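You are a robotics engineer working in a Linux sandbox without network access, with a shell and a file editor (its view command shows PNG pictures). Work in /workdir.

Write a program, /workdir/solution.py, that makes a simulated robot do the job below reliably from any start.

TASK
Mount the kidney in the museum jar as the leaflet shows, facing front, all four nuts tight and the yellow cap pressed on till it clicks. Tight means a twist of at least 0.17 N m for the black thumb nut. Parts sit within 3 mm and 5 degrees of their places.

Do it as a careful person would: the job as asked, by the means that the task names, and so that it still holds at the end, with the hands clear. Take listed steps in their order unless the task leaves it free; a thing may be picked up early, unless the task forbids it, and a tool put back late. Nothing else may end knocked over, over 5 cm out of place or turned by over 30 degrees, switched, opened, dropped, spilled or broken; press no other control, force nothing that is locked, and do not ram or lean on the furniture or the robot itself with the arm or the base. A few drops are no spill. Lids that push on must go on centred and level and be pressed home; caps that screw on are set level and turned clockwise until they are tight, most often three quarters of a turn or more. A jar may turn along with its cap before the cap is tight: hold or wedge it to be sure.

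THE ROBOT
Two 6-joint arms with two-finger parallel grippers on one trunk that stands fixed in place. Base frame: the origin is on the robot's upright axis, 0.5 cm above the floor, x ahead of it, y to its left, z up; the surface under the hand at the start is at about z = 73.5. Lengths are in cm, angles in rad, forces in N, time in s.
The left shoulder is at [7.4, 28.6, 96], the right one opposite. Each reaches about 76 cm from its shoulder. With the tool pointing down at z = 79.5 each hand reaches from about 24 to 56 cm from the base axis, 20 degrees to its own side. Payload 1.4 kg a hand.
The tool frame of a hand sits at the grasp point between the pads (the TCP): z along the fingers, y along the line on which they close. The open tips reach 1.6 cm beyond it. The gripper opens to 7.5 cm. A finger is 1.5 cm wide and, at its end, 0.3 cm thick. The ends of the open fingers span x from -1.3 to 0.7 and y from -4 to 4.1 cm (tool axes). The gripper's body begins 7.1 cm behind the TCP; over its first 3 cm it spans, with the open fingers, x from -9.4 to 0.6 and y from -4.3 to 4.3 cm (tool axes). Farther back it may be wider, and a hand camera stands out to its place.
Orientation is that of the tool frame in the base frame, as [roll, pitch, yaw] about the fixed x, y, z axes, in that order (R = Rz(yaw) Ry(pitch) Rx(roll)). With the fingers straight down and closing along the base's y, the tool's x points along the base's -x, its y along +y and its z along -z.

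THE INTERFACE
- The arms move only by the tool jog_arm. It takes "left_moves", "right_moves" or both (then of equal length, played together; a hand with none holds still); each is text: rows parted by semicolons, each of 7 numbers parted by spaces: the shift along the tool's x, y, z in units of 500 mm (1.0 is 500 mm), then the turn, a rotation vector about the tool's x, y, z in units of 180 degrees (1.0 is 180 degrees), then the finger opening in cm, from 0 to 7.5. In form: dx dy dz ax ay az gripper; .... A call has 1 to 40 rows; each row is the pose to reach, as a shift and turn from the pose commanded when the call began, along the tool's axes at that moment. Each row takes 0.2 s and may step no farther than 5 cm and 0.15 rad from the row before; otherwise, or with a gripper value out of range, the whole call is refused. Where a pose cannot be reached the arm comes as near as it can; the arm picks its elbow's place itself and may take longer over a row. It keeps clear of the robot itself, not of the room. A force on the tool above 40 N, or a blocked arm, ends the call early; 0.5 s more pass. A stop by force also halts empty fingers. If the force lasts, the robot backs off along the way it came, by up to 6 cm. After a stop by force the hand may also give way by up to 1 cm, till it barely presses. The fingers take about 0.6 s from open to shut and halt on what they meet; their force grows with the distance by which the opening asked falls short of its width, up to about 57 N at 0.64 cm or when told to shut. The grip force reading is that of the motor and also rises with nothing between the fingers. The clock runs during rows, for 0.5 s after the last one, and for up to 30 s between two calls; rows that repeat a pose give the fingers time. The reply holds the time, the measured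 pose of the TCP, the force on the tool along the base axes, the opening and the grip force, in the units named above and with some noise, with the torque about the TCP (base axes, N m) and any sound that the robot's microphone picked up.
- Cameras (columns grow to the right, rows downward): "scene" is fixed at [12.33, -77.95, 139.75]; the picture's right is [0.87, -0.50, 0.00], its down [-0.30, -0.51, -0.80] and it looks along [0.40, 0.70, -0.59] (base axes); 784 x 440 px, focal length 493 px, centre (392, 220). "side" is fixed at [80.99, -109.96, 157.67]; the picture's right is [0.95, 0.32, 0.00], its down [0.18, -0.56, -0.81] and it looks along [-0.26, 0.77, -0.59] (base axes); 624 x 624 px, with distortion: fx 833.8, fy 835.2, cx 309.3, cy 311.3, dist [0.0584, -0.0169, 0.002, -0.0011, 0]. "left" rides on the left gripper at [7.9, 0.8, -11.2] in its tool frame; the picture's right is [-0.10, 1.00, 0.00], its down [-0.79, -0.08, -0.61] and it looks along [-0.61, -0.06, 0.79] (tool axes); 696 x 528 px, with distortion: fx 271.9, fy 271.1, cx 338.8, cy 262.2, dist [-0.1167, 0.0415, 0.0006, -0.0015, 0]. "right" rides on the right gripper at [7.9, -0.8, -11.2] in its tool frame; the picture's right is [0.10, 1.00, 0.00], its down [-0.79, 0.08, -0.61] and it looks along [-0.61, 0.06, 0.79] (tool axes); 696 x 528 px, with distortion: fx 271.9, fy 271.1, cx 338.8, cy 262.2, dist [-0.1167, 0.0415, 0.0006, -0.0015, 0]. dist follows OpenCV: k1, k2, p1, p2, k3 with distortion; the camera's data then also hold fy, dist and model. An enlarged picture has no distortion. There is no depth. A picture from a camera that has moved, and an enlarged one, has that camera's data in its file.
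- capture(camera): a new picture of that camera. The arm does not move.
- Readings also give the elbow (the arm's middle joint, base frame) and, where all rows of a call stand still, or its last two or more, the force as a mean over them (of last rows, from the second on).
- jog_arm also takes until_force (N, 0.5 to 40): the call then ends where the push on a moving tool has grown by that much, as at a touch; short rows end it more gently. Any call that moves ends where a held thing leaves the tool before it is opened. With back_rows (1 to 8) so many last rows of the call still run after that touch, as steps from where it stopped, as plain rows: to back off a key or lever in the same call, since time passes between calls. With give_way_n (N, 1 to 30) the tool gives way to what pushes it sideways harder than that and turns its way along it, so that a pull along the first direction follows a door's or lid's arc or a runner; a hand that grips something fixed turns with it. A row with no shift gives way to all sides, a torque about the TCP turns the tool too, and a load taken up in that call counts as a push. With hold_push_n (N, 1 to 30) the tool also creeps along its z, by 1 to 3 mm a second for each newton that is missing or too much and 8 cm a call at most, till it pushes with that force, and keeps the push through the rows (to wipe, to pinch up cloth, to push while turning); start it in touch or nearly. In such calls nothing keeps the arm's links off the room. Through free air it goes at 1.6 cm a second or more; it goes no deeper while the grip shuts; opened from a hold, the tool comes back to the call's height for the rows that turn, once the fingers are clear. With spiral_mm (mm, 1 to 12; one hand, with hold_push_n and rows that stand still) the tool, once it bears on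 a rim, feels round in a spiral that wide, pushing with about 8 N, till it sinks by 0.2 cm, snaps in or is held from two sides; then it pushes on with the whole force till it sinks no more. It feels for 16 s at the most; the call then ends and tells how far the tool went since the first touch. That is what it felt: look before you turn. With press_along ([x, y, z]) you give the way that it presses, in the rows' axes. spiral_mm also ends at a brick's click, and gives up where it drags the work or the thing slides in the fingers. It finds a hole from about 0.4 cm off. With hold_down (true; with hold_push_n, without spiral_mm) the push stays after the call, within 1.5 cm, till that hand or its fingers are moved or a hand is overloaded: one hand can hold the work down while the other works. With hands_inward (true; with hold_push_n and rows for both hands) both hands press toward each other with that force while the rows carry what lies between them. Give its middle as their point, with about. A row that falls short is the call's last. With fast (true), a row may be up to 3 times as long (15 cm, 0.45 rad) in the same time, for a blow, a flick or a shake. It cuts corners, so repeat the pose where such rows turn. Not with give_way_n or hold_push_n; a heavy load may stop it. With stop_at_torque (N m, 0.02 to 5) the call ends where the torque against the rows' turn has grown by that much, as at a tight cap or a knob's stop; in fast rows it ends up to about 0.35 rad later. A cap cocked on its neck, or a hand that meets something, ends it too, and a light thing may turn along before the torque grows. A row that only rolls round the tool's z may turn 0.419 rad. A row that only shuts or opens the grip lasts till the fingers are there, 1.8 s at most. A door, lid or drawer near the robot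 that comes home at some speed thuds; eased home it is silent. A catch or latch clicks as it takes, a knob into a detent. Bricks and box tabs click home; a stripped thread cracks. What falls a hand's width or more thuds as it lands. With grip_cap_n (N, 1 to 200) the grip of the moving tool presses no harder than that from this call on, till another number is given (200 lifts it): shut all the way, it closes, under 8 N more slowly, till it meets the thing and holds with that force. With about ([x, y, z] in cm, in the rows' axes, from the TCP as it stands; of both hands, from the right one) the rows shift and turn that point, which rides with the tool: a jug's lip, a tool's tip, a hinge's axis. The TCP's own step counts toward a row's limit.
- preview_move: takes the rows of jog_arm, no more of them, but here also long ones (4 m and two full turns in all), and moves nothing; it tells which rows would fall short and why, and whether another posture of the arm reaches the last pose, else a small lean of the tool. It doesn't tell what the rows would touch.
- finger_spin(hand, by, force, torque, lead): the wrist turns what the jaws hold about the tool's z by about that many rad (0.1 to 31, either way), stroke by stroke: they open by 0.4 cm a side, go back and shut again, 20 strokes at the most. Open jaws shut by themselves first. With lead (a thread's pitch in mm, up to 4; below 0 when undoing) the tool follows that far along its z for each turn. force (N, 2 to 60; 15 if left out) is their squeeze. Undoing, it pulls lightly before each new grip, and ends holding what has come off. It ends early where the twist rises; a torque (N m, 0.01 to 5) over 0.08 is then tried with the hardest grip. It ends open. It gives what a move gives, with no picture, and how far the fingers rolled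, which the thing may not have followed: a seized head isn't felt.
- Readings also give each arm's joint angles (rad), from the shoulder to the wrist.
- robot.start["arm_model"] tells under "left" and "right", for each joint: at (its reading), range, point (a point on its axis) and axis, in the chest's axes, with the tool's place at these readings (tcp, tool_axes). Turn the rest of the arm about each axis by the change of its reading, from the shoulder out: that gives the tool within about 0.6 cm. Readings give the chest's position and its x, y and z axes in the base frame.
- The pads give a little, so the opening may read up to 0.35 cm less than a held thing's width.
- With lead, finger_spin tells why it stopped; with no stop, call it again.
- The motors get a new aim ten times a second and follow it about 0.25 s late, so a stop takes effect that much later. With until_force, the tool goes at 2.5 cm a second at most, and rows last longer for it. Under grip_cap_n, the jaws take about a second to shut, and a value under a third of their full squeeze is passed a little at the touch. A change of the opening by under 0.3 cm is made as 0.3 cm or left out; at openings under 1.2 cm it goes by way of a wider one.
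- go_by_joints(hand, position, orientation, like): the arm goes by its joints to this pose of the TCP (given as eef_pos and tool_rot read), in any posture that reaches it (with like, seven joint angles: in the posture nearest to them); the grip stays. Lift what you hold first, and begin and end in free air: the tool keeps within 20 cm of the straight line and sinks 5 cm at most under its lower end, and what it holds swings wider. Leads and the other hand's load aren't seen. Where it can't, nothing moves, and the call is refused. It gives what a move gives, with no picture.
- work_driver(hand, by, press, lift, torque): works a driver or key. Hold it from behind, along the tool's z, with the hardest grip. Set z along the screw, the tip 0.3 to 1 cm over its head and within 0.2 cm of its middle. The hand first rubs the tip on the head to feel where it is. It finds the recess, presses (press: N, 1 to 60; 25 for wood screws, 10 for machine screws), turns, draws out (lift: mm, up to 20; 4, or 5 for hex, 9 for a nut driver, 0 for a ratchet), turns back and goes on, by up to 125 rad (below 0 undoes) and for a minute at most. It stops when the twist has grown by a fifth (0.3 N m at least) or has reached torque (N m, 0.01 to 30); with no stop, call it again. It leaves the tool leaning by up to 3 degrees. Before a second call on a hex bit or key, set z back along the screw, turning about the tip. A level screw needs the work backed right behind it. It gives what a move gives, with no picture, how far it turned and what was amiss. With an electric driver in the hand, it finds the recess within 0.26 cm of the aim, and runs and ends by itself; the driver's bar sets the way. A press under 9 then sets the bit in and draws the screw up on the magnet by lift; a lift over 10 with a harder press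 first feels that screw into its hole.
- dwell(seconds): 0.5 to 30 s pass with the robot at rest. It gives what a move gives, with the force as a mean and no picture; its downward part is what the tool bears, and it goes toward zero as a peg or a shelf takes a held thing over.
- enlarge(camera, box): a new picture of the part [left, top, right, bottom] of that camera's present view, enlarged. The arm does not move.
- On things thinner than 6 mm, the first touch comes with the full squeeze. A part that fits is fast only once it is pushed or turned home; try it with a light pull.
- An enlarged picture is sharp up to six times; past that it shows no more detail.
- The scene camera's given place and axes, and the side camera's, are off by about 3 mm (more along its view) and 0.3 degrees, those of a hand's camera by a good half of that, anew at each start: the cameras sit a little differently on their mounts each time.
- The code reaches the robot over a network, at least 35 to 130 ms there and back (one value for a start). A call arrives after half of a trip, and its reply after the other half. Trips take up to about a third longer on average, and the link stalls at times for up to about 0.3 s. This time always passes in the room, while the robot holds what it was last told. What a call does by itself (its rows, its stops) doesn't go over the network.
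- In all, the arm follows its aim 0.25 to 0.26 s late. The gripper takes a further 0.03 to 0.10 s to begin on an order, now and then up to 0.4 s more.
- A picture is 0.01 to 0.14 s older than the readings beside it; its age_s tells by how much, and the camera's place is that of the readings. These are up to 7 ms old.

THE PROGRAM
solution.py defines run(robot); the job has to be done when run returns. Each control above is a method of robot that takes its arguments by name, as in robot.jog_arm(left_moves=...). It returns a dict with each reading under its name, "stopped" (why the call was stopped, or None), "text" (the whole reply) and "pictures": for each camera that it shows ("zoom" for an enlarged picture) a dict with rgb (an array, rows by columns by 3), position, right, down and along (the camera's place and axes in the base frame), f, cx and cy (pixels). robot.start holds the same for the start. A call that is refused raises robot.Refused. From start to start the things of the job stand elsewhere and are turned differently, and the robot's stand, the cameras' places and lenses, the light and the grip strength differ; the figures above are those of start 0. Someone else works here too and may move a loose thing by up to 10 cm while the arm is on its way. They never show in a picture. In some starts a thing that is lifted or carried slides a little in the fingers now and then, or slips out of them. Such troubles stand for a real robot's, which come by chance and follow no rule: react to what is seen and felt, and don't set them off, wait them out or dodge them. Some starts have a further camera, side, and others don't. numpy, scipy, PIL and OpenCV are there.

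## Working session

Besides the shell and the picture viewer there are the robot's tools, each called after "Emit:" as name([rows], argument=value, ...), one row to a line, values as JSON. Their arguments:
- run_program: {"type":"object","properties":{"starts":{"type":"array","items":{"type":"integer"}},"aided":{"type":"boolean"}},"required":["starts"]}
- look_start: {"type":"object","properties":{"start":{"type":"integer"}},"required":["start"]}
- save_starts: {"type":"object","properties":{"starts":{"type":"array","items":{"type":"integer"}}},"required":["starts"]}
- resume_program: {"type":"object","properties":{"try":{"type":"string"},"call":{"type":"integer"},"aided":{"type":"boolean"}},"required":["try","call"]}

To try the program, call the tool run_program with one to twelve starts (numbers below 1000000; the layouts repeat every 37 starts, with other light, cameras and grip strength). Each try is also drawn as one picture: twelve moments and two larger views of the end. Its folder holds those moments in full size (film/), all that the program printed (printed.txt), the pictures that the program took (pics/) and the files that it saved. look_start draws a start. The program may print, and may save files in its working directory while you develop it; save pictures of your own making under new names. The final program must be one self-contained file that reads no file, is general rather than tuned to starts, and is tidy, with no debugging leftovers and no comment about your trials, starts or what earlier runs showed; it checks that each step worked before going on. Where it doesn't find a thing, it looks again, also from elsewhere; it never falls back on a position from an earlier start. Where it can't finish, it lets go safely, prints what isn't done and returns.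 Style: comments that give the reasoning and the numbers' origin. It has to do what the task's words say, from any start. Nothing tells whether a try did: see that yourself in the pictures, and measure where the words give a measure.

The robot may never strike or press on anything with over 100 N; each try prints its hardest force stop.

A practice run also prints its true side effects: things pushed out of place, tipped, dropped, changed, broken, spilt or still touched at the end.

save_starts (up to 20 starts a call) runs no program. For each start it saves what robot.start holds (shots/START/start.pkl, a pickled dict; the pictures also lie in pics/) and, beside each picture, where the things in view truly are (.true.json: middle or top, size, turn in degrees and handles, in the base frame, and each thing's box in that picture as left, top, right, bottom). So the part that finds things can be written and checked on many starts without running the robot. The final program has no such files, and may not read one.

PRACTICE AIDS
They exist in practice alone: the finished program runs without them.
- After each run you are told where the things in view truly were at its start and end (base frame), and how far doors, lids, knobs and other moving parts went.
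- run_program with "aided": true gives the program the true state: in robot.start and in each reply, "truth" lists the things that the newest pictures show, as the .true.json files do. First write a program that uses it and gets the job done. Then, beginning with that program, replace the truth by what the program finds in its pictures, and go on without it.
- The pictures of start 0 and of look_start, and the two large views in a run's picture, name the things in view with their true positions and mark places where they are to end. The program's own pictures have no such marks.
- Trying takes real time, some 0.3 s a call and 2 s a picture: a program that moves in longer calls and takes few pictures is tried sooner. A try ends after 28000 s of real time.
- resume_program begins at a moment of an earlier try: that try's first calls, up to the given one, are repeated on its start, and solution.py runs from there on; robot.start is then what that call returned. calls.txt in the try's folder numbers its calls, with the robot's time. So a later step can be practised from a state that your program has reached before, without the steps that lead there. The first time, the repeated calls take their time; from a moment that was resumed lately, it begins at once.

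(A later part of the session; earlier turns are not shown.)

```bash
cd /workdir && wc -l p/* && cat p/5_bench.py
```

```text
   167 p/1_base.py
   255 p/2_shapes.py
   469 p/3_vision.py
   207 p/4_arms.py
   331 p/5_bench.py
   301 p/6_hands.py
   189 p/7_slide.py
   379 p/8_job.py
   145 p/9_dev.py
  2443 total
# ---------------------------------------------------------------------------
# The bench: both arms, the things, and the ways between them.
# ---------------------------------------------------------------------------

def box_distance(points, boxes):
    """From each point to the nearest of some boxes; below zero inside one."""
    beyond = np.abs(points[..., None, :] - boxes.mean(2)) - (boxes[:, :, 1] - boxes[:, :, 0]) / 2
    return (norm(beyond.clip(0, None)) + beyond.max(-1).clip(None, 0)).min(-1)


def found(fits, alone=0.7):
    """Whether the fits of a thing in several views, best first, show that it is where it is believed to be."""
    return len(fits) > 0 and (fits[0] > alone or np.mean(fits[:2]) > 0.55)


def lying(thing, place, T):
    """The pose on the table of a round part that is turned like T, with its middle over a place."""
    return shift(*place - apply(T, [(0, 0, MIDDLE)])[0, :2], -apply(T, thing.shape.edges[:, :3])[:, 2].min()) @ T


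class Bench:
    AMPLE = 6.0        # clearances aren't worked out beyond this
    # Between them, these poses of the hands show all of the table that they reach:
    # x, y to the hand's own side, z, and the degrees by which it turns inward and leans.
    LOOKOUTS = (31, 25, 110, 10, 27), (44, 24, 101, -5, 35), (40, 38, 103, 30, 35), (28, 25, 98, 25, 18)

    def __init__(self, robot):
        self.robot = robot
        self.belief = belief = Belief()
        self.table = Frame(belief, shift(z=73.8), None, [0, 0, 0.9, 0, 0, 0])
        self.scene = Camera(robot, belief, "scene", None, np.eye(4), [0.3, 0.3, 0.5, 0.005, 0.005, 0.005])
        self.arms = self.left, self.right = [Arm(robot, belief, side, self.on_reply) for side in ("left", "right")]
        self.jar = Thing(belief, "jar", jar_shape())
        self.holder = Thing(belief, "holder", holder_shape())
        self.plate = Thing(belief, "blue plate", plate_shape())
        self.mount = Thing(belief, "kidney mount", mount_shape())
        self.gasket = Thing(belief, "gasket", gasket_shape())
        self.rest = Thing(belief, "gasket rest", rest_shape())
        self.lid = Thing(belief, "lid", lid_shape())
        self.cap = Thing(belief, "cap", cap_shape())
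        self.nuts = [Thing(belief, "nut", nut_shape()) for _ in STUDS]
        self.things = [f for f in belief.frames if isinstance(f, Thing)]
        # The two sheets stand loosely in the holder's slots.
        self.plate.put(self.holder, shift(0, 3.6, 0.78), [0.2, 0.07, 0, 0.02, 0, 0.008])
        self.mount.put(self.holder, shift(0, -2.37, 0.78) @ turn("x", 0.025), [0.2, 0.07, 0, 0.025, 0, 0.008])
        self.fits = {}         # for each camera and thing, how well its outline last fitted
        self.heard = ""
        self.tumbled = False   # whether something has fallen, so that parts may no longer stand upright

    def on_reply(self, reply):
        for arm in self.arms:
            arm.take(reply)
        self.heard += reply["text"]

    def other(self, arm):
        return self.right if arm is self.left else self.left

    def eyes(self, arm):
        return [arm.camera, self.other(arm).camera, self.scene]

    def family(self, thing):
        """A thing and what rides on it."""
        return [t for t in self.things if t.known and thing in t.chain()]

    def group(self, thing):
        """The family of the thing that bears this one, or else its own."""
        return self.family(thing.parent if thing.parent in self.things else thing)

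    # -- Room to move -------------------------------------------------------

    def room(self, arm, q, opening=None, ignoring=(), load=True):
        """For each posture, the clearance from the table, the things and the robot itself."""
        middles, radii = arm.balls(q, opening, load)
        clear = np.full(middles.shape[:-1], self.AMPLE) + radii
        near = middles[..., 0] < BODY[:, 0].max() + clear
        clear[near] = np.minimum(clear[near], box_distance(middles[near], BODY))
        # Ignoring the table excuses only the fingers and their load, which are points.
        clear = np.minimum(clear, middles[..., 2] - self.table.pose[2, 3] + 9 * (radii == 0) * (self.table in ignoring))
        for thing in self.things:
            if thing.known and thing not in ignoring and thing is not arm.held:
                local, boxes = apply(inv(thing.pose), middles), thing.shape.boxes
                bounds = np.array([np.c_[boxes.min((0, 2)), boxes.max((0, 2))]])
                near = box_distance(local, bounds) < clear
                clear[near] = np.minimum(clear[near], box_distance(local[near], boxes))
        frames = links(q)
        folded = box_distance(apply(inv(frames[1]) @ frames[6], CAMERA_BALLS[:, :3]), UPPER_ARM) - CAMERA_BALLS[:, 3]
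        clear = np.minimum((clear - radii).min(-1), folded.min(-1))
        other = self.other(arm)
        return clear if other in ignoring else np.minimum(clear, self.apart(arm, q, other.q))

    def apart(self, arm, q, others):
        """The clearance between the arms, less the 3 cm that the robot wants between its own parts."""
        sets = []
        for a, postures in (arm, q), (self.other(arm), np.atleast_2d(others)):
            middles, radii = a.balls(postures, 7.5, load=False)
            keep = (radii > 0) | (np.arange(len(radii)) % 11 == 0)
            sets.append((middles[..., keep, :], radii[keep]))
        (mine, radii), (theirs, their_radii) = sets
        distance = cdist(mine.reshape(-1, 3), theirs.reshape(-1, 3)) - np.tile(their_radii, len(theirs))
        return (distance.min(1).reshape(mine.shape[:-1]) - radii).min(-1) - 3

    def route(self, arm, goal):
        """A short way to a posture that keeps 2 cm clear: straight, else by raised or drawn-in
        postures, else by paths that branch out at random from both ends."""
        def detours(q, scatter):
            T = arm.pose_at(q)
            inward, back = unit((arm.shoulder.pose - T)[:2, 3]), -unit(T[:2, 2])
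            poses = [nudge(shift(*aside, up) @ T, scatter * self.belief.random.normal(size=6) * np.repeat([1, 0.08], 3))
                     for aside in ((0, 0), 3 * back, 7 * inward, 16 * inward) for up in (0, 5, 11, 18, 26)]
            postures, ease = arm.solve(np.array(poses[1:]))
            return [p for p in postures[ease > 0.3] if self.room(arm, p) > 2] + [self.parking(arm)]

        def length(a, b):
            return np.abs(a - b) @ [40, 40, 30, 15, 12, 5]      # about the lever of each joint

        def free(a, b):
            key = a.tobytes() + b.tobytes()
            if key not in tried:
                along = np.linspace(0, 1, int(length(a, b) / 2.5) + 3)
                clear = self.room(arm, a + along[:, None] * (b - a))
                # Near an end that is itself close to something, it is enough not to come closer.
                needed = np.minimum(clear[0] + along * length(a, b) / 16, clear[-1] + (1 - along) * length(a, b) / 16)
                tried[key] = (clear > np.minimum(needed - 0.3, 2)).all()
            return tried[key]

        def open_path(path):
            return all(map(free, path, path[1:]))

        tried, starts, ends = {}, [[arm.q]], [[goal]]
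        for scatter in [0] + [3] * 7:
            for paths in starts, ends:
                paths[:] = filter(open_path, paths)
                path = paths[self.belief.random.integers(len(paths))]
                paths += [path + [q] for q in detours(path[-1], scatter)]
            ways = sorted(((a + b[::-1], a, b) for a in starts for b in ends), key=lambda w: sum(map(length, w[0], w[0][1:])))
            budget = len(tried) + 200
            for way, a, b in ways:
                if len(tried) < budget and open_path(a) and open_path(b) and free(a[-1], b[-1]):
                    return way[1:]
        return None

    def travel(self, arm, T, later=()):
        """Through free air to T. The other arm makes way for that and for the poses that come later."""
        postures, ease = arm.solve(np.array([T, *later]))
        if ease[0] < 0.02:
            raise Trouble(f"the {arm.side} arm can't reach there")
        other, straight = self.other(arm), np.linspace(arm.q, postures[0], 12)[1:]
        way = self.apart(arm, np.vstack([straight, postures]), other.q).min() > 2 and self.route(arm, postures[0])
        if not way:
            self.park(other)
            way = self.route(arm, postures[0])
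        if not way:
            raise Trouble(f"there is no clear way for the {arm.side} arm")
        arm.follow(way, 2.5 if arm.held else 4.0)
        if arm.adrift:
            arm.tie()

    def parking(self, arm):
        T = shift(31, 42 * arm.outward, 105) @ leaning(25 * DEG * arm.outward, 35 * DEG)
        return inverse(inv(SHOULDERS[arm.side]) @ T)[0]

    def park(self, arm):
        """Out of the way. Rows are relative, so this also ties the command to a known pose again."""
        q = self.parking(arm)
        if np.abs(q - arm.told).max() > 1e-6:
            way = self.route(arm, q)
            if not way:
                raise Trouble(f"there is no clear way for the {arm.side} arm")
            arm.trim = np.zeros(6)
            arm.follow(way)
            arm.tie()

    # -- Looking ------------------------------------------------------------

    def watch(self, arm, points, across=None, later=(), slope=35 * DEG):
        """Bring an arm's camera to see these points from near by, down at about that slope, and if it
        can be, square to the direction `across`. It keeps clear of the other arm's later poses."""
        middle, size = points.mean(0), norm(np.ptp(points, axis=0))
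        nearest = max(21, 1.4 * size)
        heading, dip, distance, skew = grid(np.arange(-130, 131, 10) * DEG, np.arange(12, 76, 9) * DEG,
                                            nearest + np.array([0, 4, 9, 15, 23]), np.array([-28, 0, 28]) * DEG).T
        sight = np.c_[np.cos(heading) * np.cos(dip), np.sin(heading) * np.cos(dip), -np.sin(dip)]
        eyes = middle - sight * distance[:, None]
        # The part of the picture that the hand leaves free lies round 10 degrees over the tool's z.
        T = shift(*eyes.T) @ turn("z", heading + skew) @ turn("y", 100 * DEG + dip) @ shift(*-arm.camera.value[:3, 3])
        q, ease = arm.solve(T)
        merit = -distance / 20 - 1.5 * abs(dip - slope) - 0.5 * abs(skew) - 0.2 * np.abs(q - arm.q).max(1)
        if across is not None:
            merit -= 2.5 * (unit(sight[:, :2]) @ unit(across[:2])) ** 2
        other = self.other(arm)
        taken = np.vstack([other.q, *(other.solve(T)[0] for T in later)])
        best, seen = None, 0
        arm.tool.placed = arm.shoulder.placed = False
        for i in sorted(np.flatnonzero(ease > 0.8), key=lambda i: -merit[i]):
            if seen > 60 or best and best[0] > merit[i]:
                break
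            if self.apart(arm, q[i], taken) > 2.5 and self.room(arm, q[i]) > 3:
                seen += 1
                worth = merit[i] - 3 * self.belief.hidden(eyes[i], points + 0.3 * unit(eyes[i] - points)).mean()
                best = max(best, (worth, i)) if best else (worth, i)
        arm.tool.placed = arm.shoulder.placed = True
        way = best and self.route(arm, q[best[1]])
        if way:
            arm.follow(way)
        return bool(way)

    def pictures(self, cameras, things, points=None):
        """Views of some things, or of these points of them, by each camera that sees them."""
        self.on_reply(self.robot.dwell(seconds=0.5))
        if points is None:
            points = np.vstack([apply(t.pose, t.shape.points) for t in things])
        return [c.look(points, 0.6 + 2 * max(self.belief.doubt(t, c) for t in things))
                for c in cameras if c.sees(points + unit(c.pose[:3, 3] - points)).mean() > 0.15]

    def look(self, cameras, things, points=None):
        """Picture some things and fit them. Returns each one's fits, best first."""
        things = [t for t in things if t.tracked]
        fits = self.belief.observe(self.pictures(cameras, things, points), things)
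        self.fits.update(fits)
        return {thing: sorted((fit for (_, t), fit in fits.items() if t is thing), reverse=True) for thing in things}

    def astray(self, camera, things):
        """Whether a camera should have seen some of these things, and saw none: then it isn't where it is believed to be."""
        return max((self.fits[camera, thing] for thing in things if (camera, thing) in self.fits), default=1) < SEEN

    def confirm(self, wanted, cameras, points=None):
        """Make sure that things are about where they were believed to be. What stands on the
        table may have been nudged: if in doubt, look again more widely and with all cameras.
        Half the outline of a nut will then do: no more of it shows before the jar's black foot."""
        things = list(dict.fromkeys(t for thing in wanted for t in self.group(thing)))
        for chosen, nudged, least in (cameras, 0.04, 0.62), (self.eyes(self.left), 0.5, 0.47):
            saved = self.belief.save()
            for thing in things:
                if thing.parent is self.table:
                    thing.may_slide(nudged)
            fits = self.look(chosen, things, points)
            missing = [thing for thing in wanted if not found(fits[thing], least if thing in self.nuts else 0.62)]
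            if not missing and not all(self.astray(camera, things) for camera in cameras):
                return
            self.belief.restore(saved)
        raise Trouble(f"I don't see the {(missing or wanted)[0].name} where it should be")

    def lay(self, thing, place, yaw):
        """Suppose that a thing stands on the table about there, as it does at the start."""
        height = REST_HEIGHT if thing is self.gasket else 0
        thing.put(self.table, shift(*place[:2], height) @ turn("z", yaw), on_table(5, 0 if thing.round else 0.12))

    def tell_lie(self, thing, cameras):
        """A round part may have landed upside down or on its side: take the lie that explains the most edges."""
        views, saved, tries = self.pictures(cameras, [thing]), self.belief.save(), []
        for yaw, tilt in [(0, 0), (0, np.pi), *grid(np.arange(8) * np.pi / 4, [np.pi / 2])]:
            self.belief.restore(saved)
            thing.put(self.table, lying(thing, thing.value[:2, 3], turn("z", yaw) @ turn("y", tilt)), np.zeros(6))
            thing.may_slide(0.6)
            self.belief.observe(views, [thing])
            tries.append((self.belief.evidence, self.belief.save()))
        log('lies', np.array([t[0] for t in tries]))
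        self.belief.restore(max(tries, key=lambda t: t[0])[1])

    def find(self, thing, views):
        """Follow up the likely places in wide views with enlarged ones, till the thing's outline fits."""
        places = guesses(views, thing.name, self.table, self.jar.pose[:2, 3] if self.jar.known else (55, 8))
        cameras, others, tried = [view.camera for view in views], [t for t in self.things if t.known], []

        def taken(place):
            return any(box_distance(apply(inv(t.pose), [place]), t.shape.boxes) < 0.8 * thing.shape.boxes[0][1, 1] for t in others)

        for camera, place, yaw, _ in places:
            if taken(place) or any(norm(place - p) < 2 and abs(yaw - y) < 0.3 for p, y in tried) or len(tried) == 5:
                continue
            tried.append((place, yaw))
            saved = self.belief.save()
            self.lay(thing, place, yaw)
            self.belief.sight(thing, camera, place, 0.8)
            # A hand's camera may at first point 10 degrees off, so what it shows best counts, even if far away.
            for view in views:
                reach = 4 * self.belief.doubt(thing, view.camera)
                near = [(score, tuple(p)) for c, p, _, score in places
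                        if c is view.camera is not camera and norm((p - thing.pose[:3, 3])[:2]) < reach]
                if near:
                    self.belief.sight(thing, view.camera, np.array(max(near)[1]), 0.8)
            fallen = thing.round and self.tumbled
            if fallen:
                self.tell_lie(thing, cameras)
            fits = self.look(cameras, self.family(thing))[thing]
            # Of many lies, one may fit one picture by chance.
            if found(fits) and not (fallen and sum(fit > SEEN for fit in fits) < 2) and not taken([*thing.pose[:2, 3], place[2]]):
                agreeing = [view for view in views if not self.astray(view.camera, [thing])]
                if len(agreeing) < len(views) and not thing.round:      # a camera that was misled mustn't learn from it
                    self.belief.restore(saved)
                    return self.find(thing, agreeing)
                if thing is self.gasket and not self.rest.known:
                    self.rest.put(self.table, shift(z=-REST_HEIGHT) @ thing.value, np.zeros(6))
                return True
            self.belief.restore(saved)
        return False

    def survey(self, things):
        """From above, with all cameras, check that things are where they were, and find those that
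        aren't; if need be, look again from other places."""
        free = [arm for arm in self.arms if not arm.held]
        cameras, unchecked = [arm.camera for arm in free] + [self.scene], [t for t in things if t.known]
        large = [thing for thing in things if not thing.round]
        for x, y, z, inward, lean in self.LOOKOUTS:
            self.fits.clear()
            for arm in free:
                T = shift(x, y * arm.outward, z) @ leaning(-inward * DEG * arm.outward, lean * DEG)
                if len(free) == 2 or self.apart(arm, arm.solve(T)[0], self.other(arm).q) > 3:
                    self.travel(arm, T)
            while unchecked:
                thing = unchecked.pop(0)
                thing.may_slide(0.4)
                thing.placed = found(self.look(cameras, self.family(thing))[thing])
            if not all(thing.known for thing in things):
                self.on_reply(self.robot.dwell(seconds=0.5))
                views = [c.look(grid((30, 50, 80), (-52, 0, 48), [self.table.pose[2, 3]])) for c in cameras]
                for thing in things:
                    if not thing.known:
                        self.find(thing, views)
            for arm in free:
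                seen = [t for (c, t), fit in self.fits.items() if c is not arm.camera and fit > SEEN and t in large and t.known]
                if self.astray(arm.camera, seen):      # learn that arm's errors anew
                    for frame in arm.shoulder, arm.tool:
                        frame.put(*frame.at_first)
                    for thing in things:
                        thing.placed = False
            if all(thing.known for thing in things):
                return
        raise Trouble("I can't find the " + " or the ".join(t.name for t in things if not t.known))
```

```bash
cd /workdir && cat p/8_job.py
```

```text
# ---------------------------------------------------------------------------
# The job.
# ---------------------------------------------------------------------------

class Job(Slider):
    NUT_GRIP = 1.1         # the pads' height on a nut: the fingertips then clear the lid by 3 mm
    NUT_OPENING = 3.6
    # A nut is tight from 0.17 N m. Friction and noise add up to 0.08 to the reading; the jar turns along at 0.6.
    TIGHT, AMPLY_TIGHT = 0.27, 0.33

    def __init__(self, robot):
        super().__init__(robot)
        self.snapped = False

    # -- How each part is held and where it goes ------------------------------

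    def sheet_fitting(self, sheet):
        """By the top edge, where the hand keeps clear of the kidney and of the jar's studs. There is no
        room to open the fingers inside the jar, so the sheet slides the last bit down its groove alone."""
        x, heading, lean = grid((-4.3, -3.3, -1.5, 1.5, 3.3, 4.3), (0, np.pi), np.arange(30, 88, 3) * DEG).T
        grips, hand = shift(x, 0, SHEET_HEIGHT - 0.45) @ leaning(heading, lean), hand_balls(1.1)
        seat, free = shift(0, REAR_GROOVE if sheet is self.plate else FRONT_GROOVE, JAR_FLOOR), 2.0
        tools = shift(z=free) @ seat @ grips
        room = np.minimum(box_distance(apply(tools, hand[:, :3]), self.jar.shape.boxes),
                          box_distance(apply(grips, hand[:, :3]), sheet.shape.boxes)) - hand[:, 3]
        room = np.c_[room, hand_shape(1.1).distance(apply(inv(tools), self.jar.shape.points)) + 0.1]
        return Fitting([sheet], grips[room.min(1) > 0.1], 0.45, 50, seat[None], grid(both(5.1), [0], [0]),
                       FLANGE_TOP - JAR_FLOOR, free, spots=((-2, 0, SHEET_HEIGHT), (2, 0, SHEET_HEIGHT)))

    def gasket_fitting(self):
        """Across the middle of a long side. On its rest the fingertips can reach past it."""
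        y, heading, lean = grid(both(4.05), [0, np.pi], np.arange(15, 56, 2.5) * DEG).T
        z = max(GASKET_THICKNESS, PAD_HEIGHT - (self.gasket.pose - self.table.pose)[2, 3])
        return Fitting([self.gasket], shift(0, y, z) @ leaning(heading, lean), 2.5, 15,
                       shift(z=FLANGE_TOP) @ turn("z", [0, np.pi]), np.c_[STUDS, np.zeros(4)], STUD_TOP - FLANGE_TOP, 0.3,
                       spots=tuple(grid(both(4.3), both(4.05), [GASKET_THICKNESS])))

    def lid_fitting(self):
        """By the neck; where that is hard to get at, by its top and with the very fingertips."""
        z = FLANGE_TOP + GASKET_THICKNESS
        fitting = Fitting([self.lid], round_grips(1.9), 2.0, 45,
                          shift(z=z) @ turn("z", [0, np.pi]), np.c_[STUDS, np.zeros(4)], STUD_TOP - z, 0)
        return fitting if self.best_grip(fitting)[0] > self.EASY else replace(fitting, grips=round_grips(2.3, 0.3, 2))

    def nut_fitting(self, stud):
        loose = [nut for nut in self.nuts if nut.placed and nut.parent is not self.jar]
        return Fitting(loose, round_grips(1.0), NUT_WIDTH, 30, shift(*stud, LID_TOP) @ ANY_TURN, np.zeros((1, 3)),
                       STUD_TOP - LID_TOP, THREAD_START, THREAD_START)

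    def cap_fitting(self):
        seat = shift(*self.lid.value[:2, 3], LID_TOP - LID_THICKNESS + NECK_TOP - CAP_DEPTH)
        return Fitting([self.cap], round_grips(1.0), CAP_WIDTH, 15, seat @ ANY_TURN, np.zeros((1, 3)),
                       CAP_DEPTH, 0.3, CAP_SNAP)

    # -- Making the work reachable ---------------------------------------------

    def nearer_arm(self, thing):
        return min(self.arms, key=lambda arm: norm((arm.shoulder.pose - thing.pose)[:3, 3]))

    def turn_jar_for_sheets(self):
        """Turn the jar so that the sheets go in with ease. Those out of reach yet can be had in any grip, by turning the holder."""
        tasks = []
        for sheet in self.family(self.holder)[1:]:
            fitting = self.sheet_fitting(sheet)
            ease, arm, _, _ = self.best_grip(fitting)
            if ease > self.EASY:
                tasks.append((arm, replace(fitting, grips=fitting.grips[self.ease_of_taking(arm, sheet, fitting) > self.EASY])))
            else:
                tasks.append((self.nearer_arm(sheet), fitting))

        def ease_at(poses):
            return np.min([self.ease_at_jar(*task, poses, self.holder.pose).max(-1) for task in tasks], 0)
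        if ease_at(self.jar.pose) < self.EASY:
            self.bring_in_reach(self.jar, ease_at, 0, 40)

    def turn_holder(self):
        """Turn the holder so that the nearer arm can take its sheets with grips that also do at the jar."""
        arm = self.nearer_arm(self.holder)
        fittings = [self.sheet_fitting(sheet) for sheet in self.family(self.holder)[1:]]

        def ease_of(fitting, poses):
            tools = shift(z=[[0], [self.RISE]]) @ fitting.things[0].value @ fitting.grips
            taking = arm.solve(poses[..., None, None, :, :] @ tools)[1].min(-2)
            return np.minimum(taking, self.ease_at_jar(arm, fitting, self.jar.pose, poses) + 0.5).max(-1)
        self.bring_in_reach(self.holder, lambda poses: np.min([ease_of(f, poses) for f in fittings], 0), 8, 84)

    def draw_lid(self, inward):
        """Where the lid's neck lies too far out, draw it 3 cm nearer. The fingertips would slide on its
        glass, so the hand is rolled a little and hooks the corner of one into the nearest hole."""
        holes = np.c_[STUDS, np.full(4, LID_THICKNESS)]
        opening, corner = 3.0, (0.45, -1.62, 1.6)
        grips = round_grips(0) @ shift(*PAD) @ turn("z", 12 * DEG) @ inv(shift(*corner))
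        arm, tool = self.point_at(self.lid, holes[np.argmax(apply(self.lid.pose, holes) @ inward)], grips, opening, 4)
        for way in np.arange(-0.3, 3.1, 0.3):
            arm.kick(shift(*way * inward) @ tool, np.clip(2 * way, 0, 2) * inward - [0, 0, 3])
            log('draw', way, (arm.pose - tool)[:3, 3], arm.force)
        self.lid.value = shift(*(arm.pose - tool)[:2, 3] / 2) @ self.lid.value
        self.lid.may_slide(1.2)
        self.withdraw(arm)
        self.confirm([self.lid], self.eyes(arm))

    # -- The steps. Each can be begun anew after a mishap. -----------------------

    def find_fingers(self):
        for arm in self.arms:
            arm.find_fingers()

    def find_all(self):
        """Find what stands on the table. Where someone else has moved a thing, that is its place from now on."""
        before = {thing: thing.pose for thing in self.homes if thing is not self.sliding}
        things = [self.gasket, self.holder, self.jar, self.lid, self.cap, *self.nuts]
        self.survey([thing for thing in things if thing.parent is self.table or not thing.placed])
        for thing in self.holder, self.jar:
            if thing not in self.homes or thing in before and norm((thing.pose - before[thing])[:2, 3]) > 2.5:
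                self.homes[thing] = thing.pose
        self.sliding = None

    def on_seat(self, fitting):
        """The part that is on that seat or over it, if any."""
        name, place = (fitting.things + self.nuts)[0].name, fitting.seats[0][:2, 3]
        return next((t for t in self.family(self.jar) if t.name == name and norm(t.value[:2, 3] - place) < 1.5), None)

    def sits(self, thing, fitting):
        """Grooves, studs and neck guide a part that is down to well within 3 mm; one that has missed them
        or is cocked stands high."""
        step = min((gap(seat, thing.value) for seat in fitting.seats), key=lambda step: abs(step[5]))
        return norm(step[:2]) < 0.5 and step[2] < fitting.rest + 0.15 and (thing.round or norm(step[3:]) < 4 * DEG)

    def fit(self, fitting):
        """Bring a part to its seat, unless one is there already, and check that it sits. One that
        doesn't is pushed down lightly, or taken and put on anew where it has no spot for that."""
        thing = self.on_seat(fitting)
        if not thing:
            self.set_upright(fitting)
        if not thing or not (self.sits(thing, fitting) or fitting.spots):
            arm = next((arm for arm in self.arms if arm.held), None)
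            arm = arm or self.fetch(replace(fitting, things=[thing]) if thing else fitting)
            thing = arm.held
            self.place(arm, fitting)
        elif not self.sits(thing, fitting):
            self.press(thing, fitting, max(fitting.spots, key=lambda spot: apply(thing.pose, [spot])[0, 2]), 4)
        if not self.sits(thing, fitting):
            raise Trouble(f"the {thing.name} doesn't sit right")
        return thing

    def fit_sheet(self, sheet):
        if not sheet.known:
            raise Trouble(f"the {sheet.name} has fallen, and can't be taken up lying flat")
        fitting = self.sheet_fitting(sheet)
        if sheet.parent is self.holder and self.best_grip(fitting)[0] < self.EASY:
            self.turn_jar_for_sheets()
            if self.best_grip(fitting)[0] < self.EASY:
                self.turn_holder()
        self.fit(fitting)
        sheet.tracked = False      # in its groove it can't move, and it shows badly through the glass

    def fit_gasket(self):
        self.lay_anew(self.gasket_fitting())
        self.fit(self.gasket_fitting())

    def fit_lid(self):
        arm, grips = self.nearer_arm(self.lid), self.lid_fitting().grips
        for _ in range(3):
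            ease = self.comfort(arm, self.lid.pose @ grips, ignoring=self.things, spare=0.1)
            if self.lid.parent is self.table and ease.max() < 1.0:
                self.draw_lid(np.r_[unit((arm.shoulder.pose - self.lid.pose)[:2, 3]), 0])
        self.lay_anew(self.lid_fitting())
        self.fit(self.lid_fitting())

    def round_nut(self, nut, headings, lean):
        return shift(*nut.pose[:3, 3] + [0, 0, self.NUT_GRIP]) @ leaning(headings, lean)

    def plan_stroke(self, nut):
        """The wrists can't point straight down at the jar's top. A hand turns a nut by swinging round it,
        leaning; this finds the arm, lean and clockwise headings of the longest such stroke. It is made
        blind, so unless it gets very short it keeps 2 cm from the full reach, where the readings run off."""
        headings = np.arange(168, -169, -8) * DEG
        raised = shift(z=LID_TOP + THREAD_START - nut.value[2, 3])
        options = []
        for arm in self.arms:
            for lean in np.arange(20, 57, 4) * DEG:
                poses = raised @ self.round_nut(nut, headings, lean)
                ease = self.comfort(arm, poses, self.NUT_OPENING, [nut], THREAD_START)
                reach = inverse(inv(arm.shoulder.pose) @ poses)[1]
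                for spare, enough in (2, np.inf), (1.1, 7):
                    runs = np.split(headings, np.flatnonzero(np.r_[True, ((ease < 0.5) | (reach < spare))[1:]]))
                    stroke = max(runs, key=len)[1:]
                    options.append((min(len(stroke), enough) + spare - 4 * abs(lean - 35 * DEG), arm, lean, stroke))
        _, arm, lean, headings = max(options, key=lambda option: option[0])
        if len(headings) < 4:
            raise Trouble("neither hand can turn the nut")
        return arm, lean, headings

    def gap_under(self, nut, arm):
        """By sight, how far a nut still is from the lid."""
        around = apply(nut.pose, grid(both(3), both(3), (-1.5, 2)))
        self.confirm([nut], self.eyes(arm), around)
        log('gap %.3f' % (nut.value[2, 3] - LID_TOP))
        return nut.value[2, 3] - LID_TOP

    def swing_back(self, arm, postures):
        """Open the fingers and go back to the first of a stroke's postures. A finger that still
        touches the nut counts as holding it, and the robot stops once where it comes free."""
        for _ in range(3):
            with suppress(Slipped):
                arm.fingers(self.NUT_OPENING)
                return arm.follow(postures[norm(postures - arm.q).argmin()::-1], 7)
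        raise Trouble("the fingers don't come free of the nut")

    def run_down(self, nut, arm, lean, headings):
        """Turn a nut down to the lid with a grip so light that the fingers slip when it gets there."""
        force, idle = 14, 0
        per_stroke = PITCH * np.ptp(headings) / (2 * np.pi)
        left = self.gap_under(nut, arm)
        while left > 0.015:
            count = int(np.clip(left / per_stroke, 1, 6))
            nut.value = shift(z=-min(left, count * per_stroke) / 2) @ nut.value
            nut.loosen([0.01, 0.01, count * per_stroke / 2, 0.01, 0.01, 0])
            for _ in range(count):
                poses = self.round_nut(nut, headings, lean)
                postures = arm.solve(poses)[0]
                arm.settle(poses[0], within=0.15, tries=3)
                self.pinch(arm, nut, NUT_WIDTH, force)
                with suppress(Slipped):
                    arm.follow(postures, 7)
                self.swing_back(arm, postures)
            before, left = left, self.gap_under(nut, arm)
            if before - left < 0.4 * count * per_stroke:
                if left < 0.04:
                    return
                force, idle = force + 8, idle + 1
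                if idle == 4:
                    raise Trouble("the nut doesn't go down its thread")

    def twist(self, arm, postures):
        """Turn a gripped nut in small steps, and return the most twist that lasted for three of them. It
        shows in the torque reading and, at 9 N m a rad, in how far the soft wrist stays behind its command."""
        twists, most = [0, 0], 0
        with suppress(Slipped):
            for posture in postures[1:]:
                arm.play([posture + arm.trim] * 4)
                twists.append(min(arm.torque[2], 9 * (jacobian(arm.q) @ (arm.q - posture))[5]))
                log('twist %.2f' % twists[-1], arm.torque[2], arm.width)
                most = max(most, np.mean(twists[-3:]))
                if most > self.AMPLY_TIGHT:
                    break
        return most

    def tighten(self, nut, arm, lean, headings):
        """With the hardest grip, turn on till the nut is tight, by a full turn at most."""
        for _ in range(int(2 * np.pi / np.ptp(headings)) + 1):
            poses, before = self.round_nut(nut, headings, lean), self.jar.pose
            postures = arm.solve(poses)[0]
            arm.settle(poses[0], within=0.12)
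            self.pinch(arm, nut, NUT_WIDTH, 200)
            twist = self.twist(arm, postures)
            self.swing_back(arm, postures)
            self.jar.may_slide(0.15)
            nut.loosen([0, 0, 0.02, 0, 0, 0])
            left = self.gap_under(nut, arm)
            if twist > self.TIGHT:
                if left > 0.06:
                    raise Trouble("the nut jams above the lid")
                return
            if abs(gap(before, self.jar.pose)[5]) > 5 * DEG:
                raise Trouble("the jar turns along with the nut")
        raise Trouble("the nut doesn't get tight")

    def fit_nut(self, stud):
        nut = self.fit(self.nut_fitting(stud))
        arm, lean, headings = self.plan_stroke(nut)
        log('stroke', arm.side, lean / DEG, headings[[0, -1]] / DEG)
        poses = self.round_nut(nut, headings, lean)
        arm.fingers(self.NUT_OPENING)
        self.travel(arm, shift(z=2) @ poses[len(poses) // 2], poses)
        self.gap_under(nut, arm)
        poses = self.round_nut(nut, headings[len(headings) // 2::-1], lean)
        arm.settle(shift(z=1.3) @ poses[0], within=0.15)
        arm.glide(poses[0])
        arm.follow(arm.solve(poses)[0])
        self.run_down(nut, arm, lean, headings)
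        self.tighten(nut, arm, lean, headings)
        self.withdraw(arm)

    def fit_cap(self):
        fitting = self.cap_fitting()
        self.fit(fitting)
        self.snapped = self.snapped or self.press(self.cap, fitting, (0, 0, CAP_HEIGHT), 36)      # it takes up to about 25 N
        if not self.snapped and self.offset(self.cap, fitting.seats[0])[2] > 0.3 * CAP_SNAP:
            raise Trouble("the cap hasn't clicked home")

    def finish(self):
        for arm in self.arms:
            self.park(arm)

    def steps(self):
        yield "finding the fingertips", self.find_fingers
        yield "finding the parts", self.find_all
        yield "the blue plate in the rear groove", lambda: self.fit_sheet(self.plate)
        yield "the kidney mount in the front groove", lambda: self.fit_sheet(self.mount)
        yield "putting the holder back", lambda: self.put_back(self.holder)
        yield "the gasket on the jar", self.fit_gasket
        yield "the lid on the gasket", self.fit_lid
        for number, stud in enumerate(STUDS, 1):
            yield f"nut {number} on and tight", lambda stud=stud: self.fit_nut(stud)
        yield "the cap pressed on", self.fit_cap
        yield "clearing the hands", self.finish

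    # -- Mishaps -----------------------------------------------------------------

    def trace(self, thing, arm):
        """Look whether a part that has slipped out has dropped onto its seat or back into its slot."""
        last = thing.pose
        thing.placed, self.tumbled = False, True
        for parent, T in self.landings:
            if parent is not self.table and norm((parent.pose @ T - last)[:2, 3]) < 2:
                saved = self.belief.save()
                thing.put(parent, T, self.slip(thing))
                if found(self.look(self.eyes(arm), self.group(thing))[thing]):
                    return
                self.belief.restore(saved)

    def set_upright(self, fitting):
        for arm in self.arms:
            if arm.held and self.landings[0][1][2, 2] < 0.99:      # a mishap came while it was being turned over
                self.set_down(arm)
        for thing in fitting.things:
            for _ in range(5):
                if thing.parent is self.table and thing.value[2, 2] < 0.9:
                    self.tip_up(thing, fitting)

    def recover(self):
        """Get the hands out from among the things, and find out anew where everything is."""
        self.on_reply(self.robot.dwell(seconds=1.5))
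        for arm in self.arms:
            thing = arm.held
            if thing and arm.width < 0.08:
                arm.held = None
                arm.fingers(4.5)
                self.trace(thing, arm)
            elif thing:
                thing.loosen(2 * self.slip(thing))
            elif arm.opening < arm.width - 0.1:
                arm.fingers(min(arm.width + 1.2, 7.5))
            for _ in range(4):
                if self.room(arm, arm.q, ignoring=[self.other(arm)]) < 1.5:
                    self.withdraw(arm)
        self.find_all()

    def attempt(self, step):
        """Do a step, beginning it anew after a mishap. Tells whether it got done."""
        for tries in range(5):
            try:
                if tries:
                    self.recover()
                step()
                return True
            except (Trouble, self.robot.Refused) as trouble:
                print(f"Mishap: {trouble}")
        return False

    def give_up(self):
        for action in self.set_down, self.park:
            for arm in self.arms:
                try:
                    action(arm)
                except (Trouble, self.robot.Refused) as trouble:
                    print(f"Mishap: {trouble}")


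def run(robot):
    job = Job(robot)
    steps = list(job.steps())
    for done, (_, step) in enumerate(steps):
        if not job.attempt(step):
            job.give_up()
            print("Not done: " + "; ".join(name for name, _ in steps[done:]))
            return
    print("The kidney is mounted and the jar is closed.")
```

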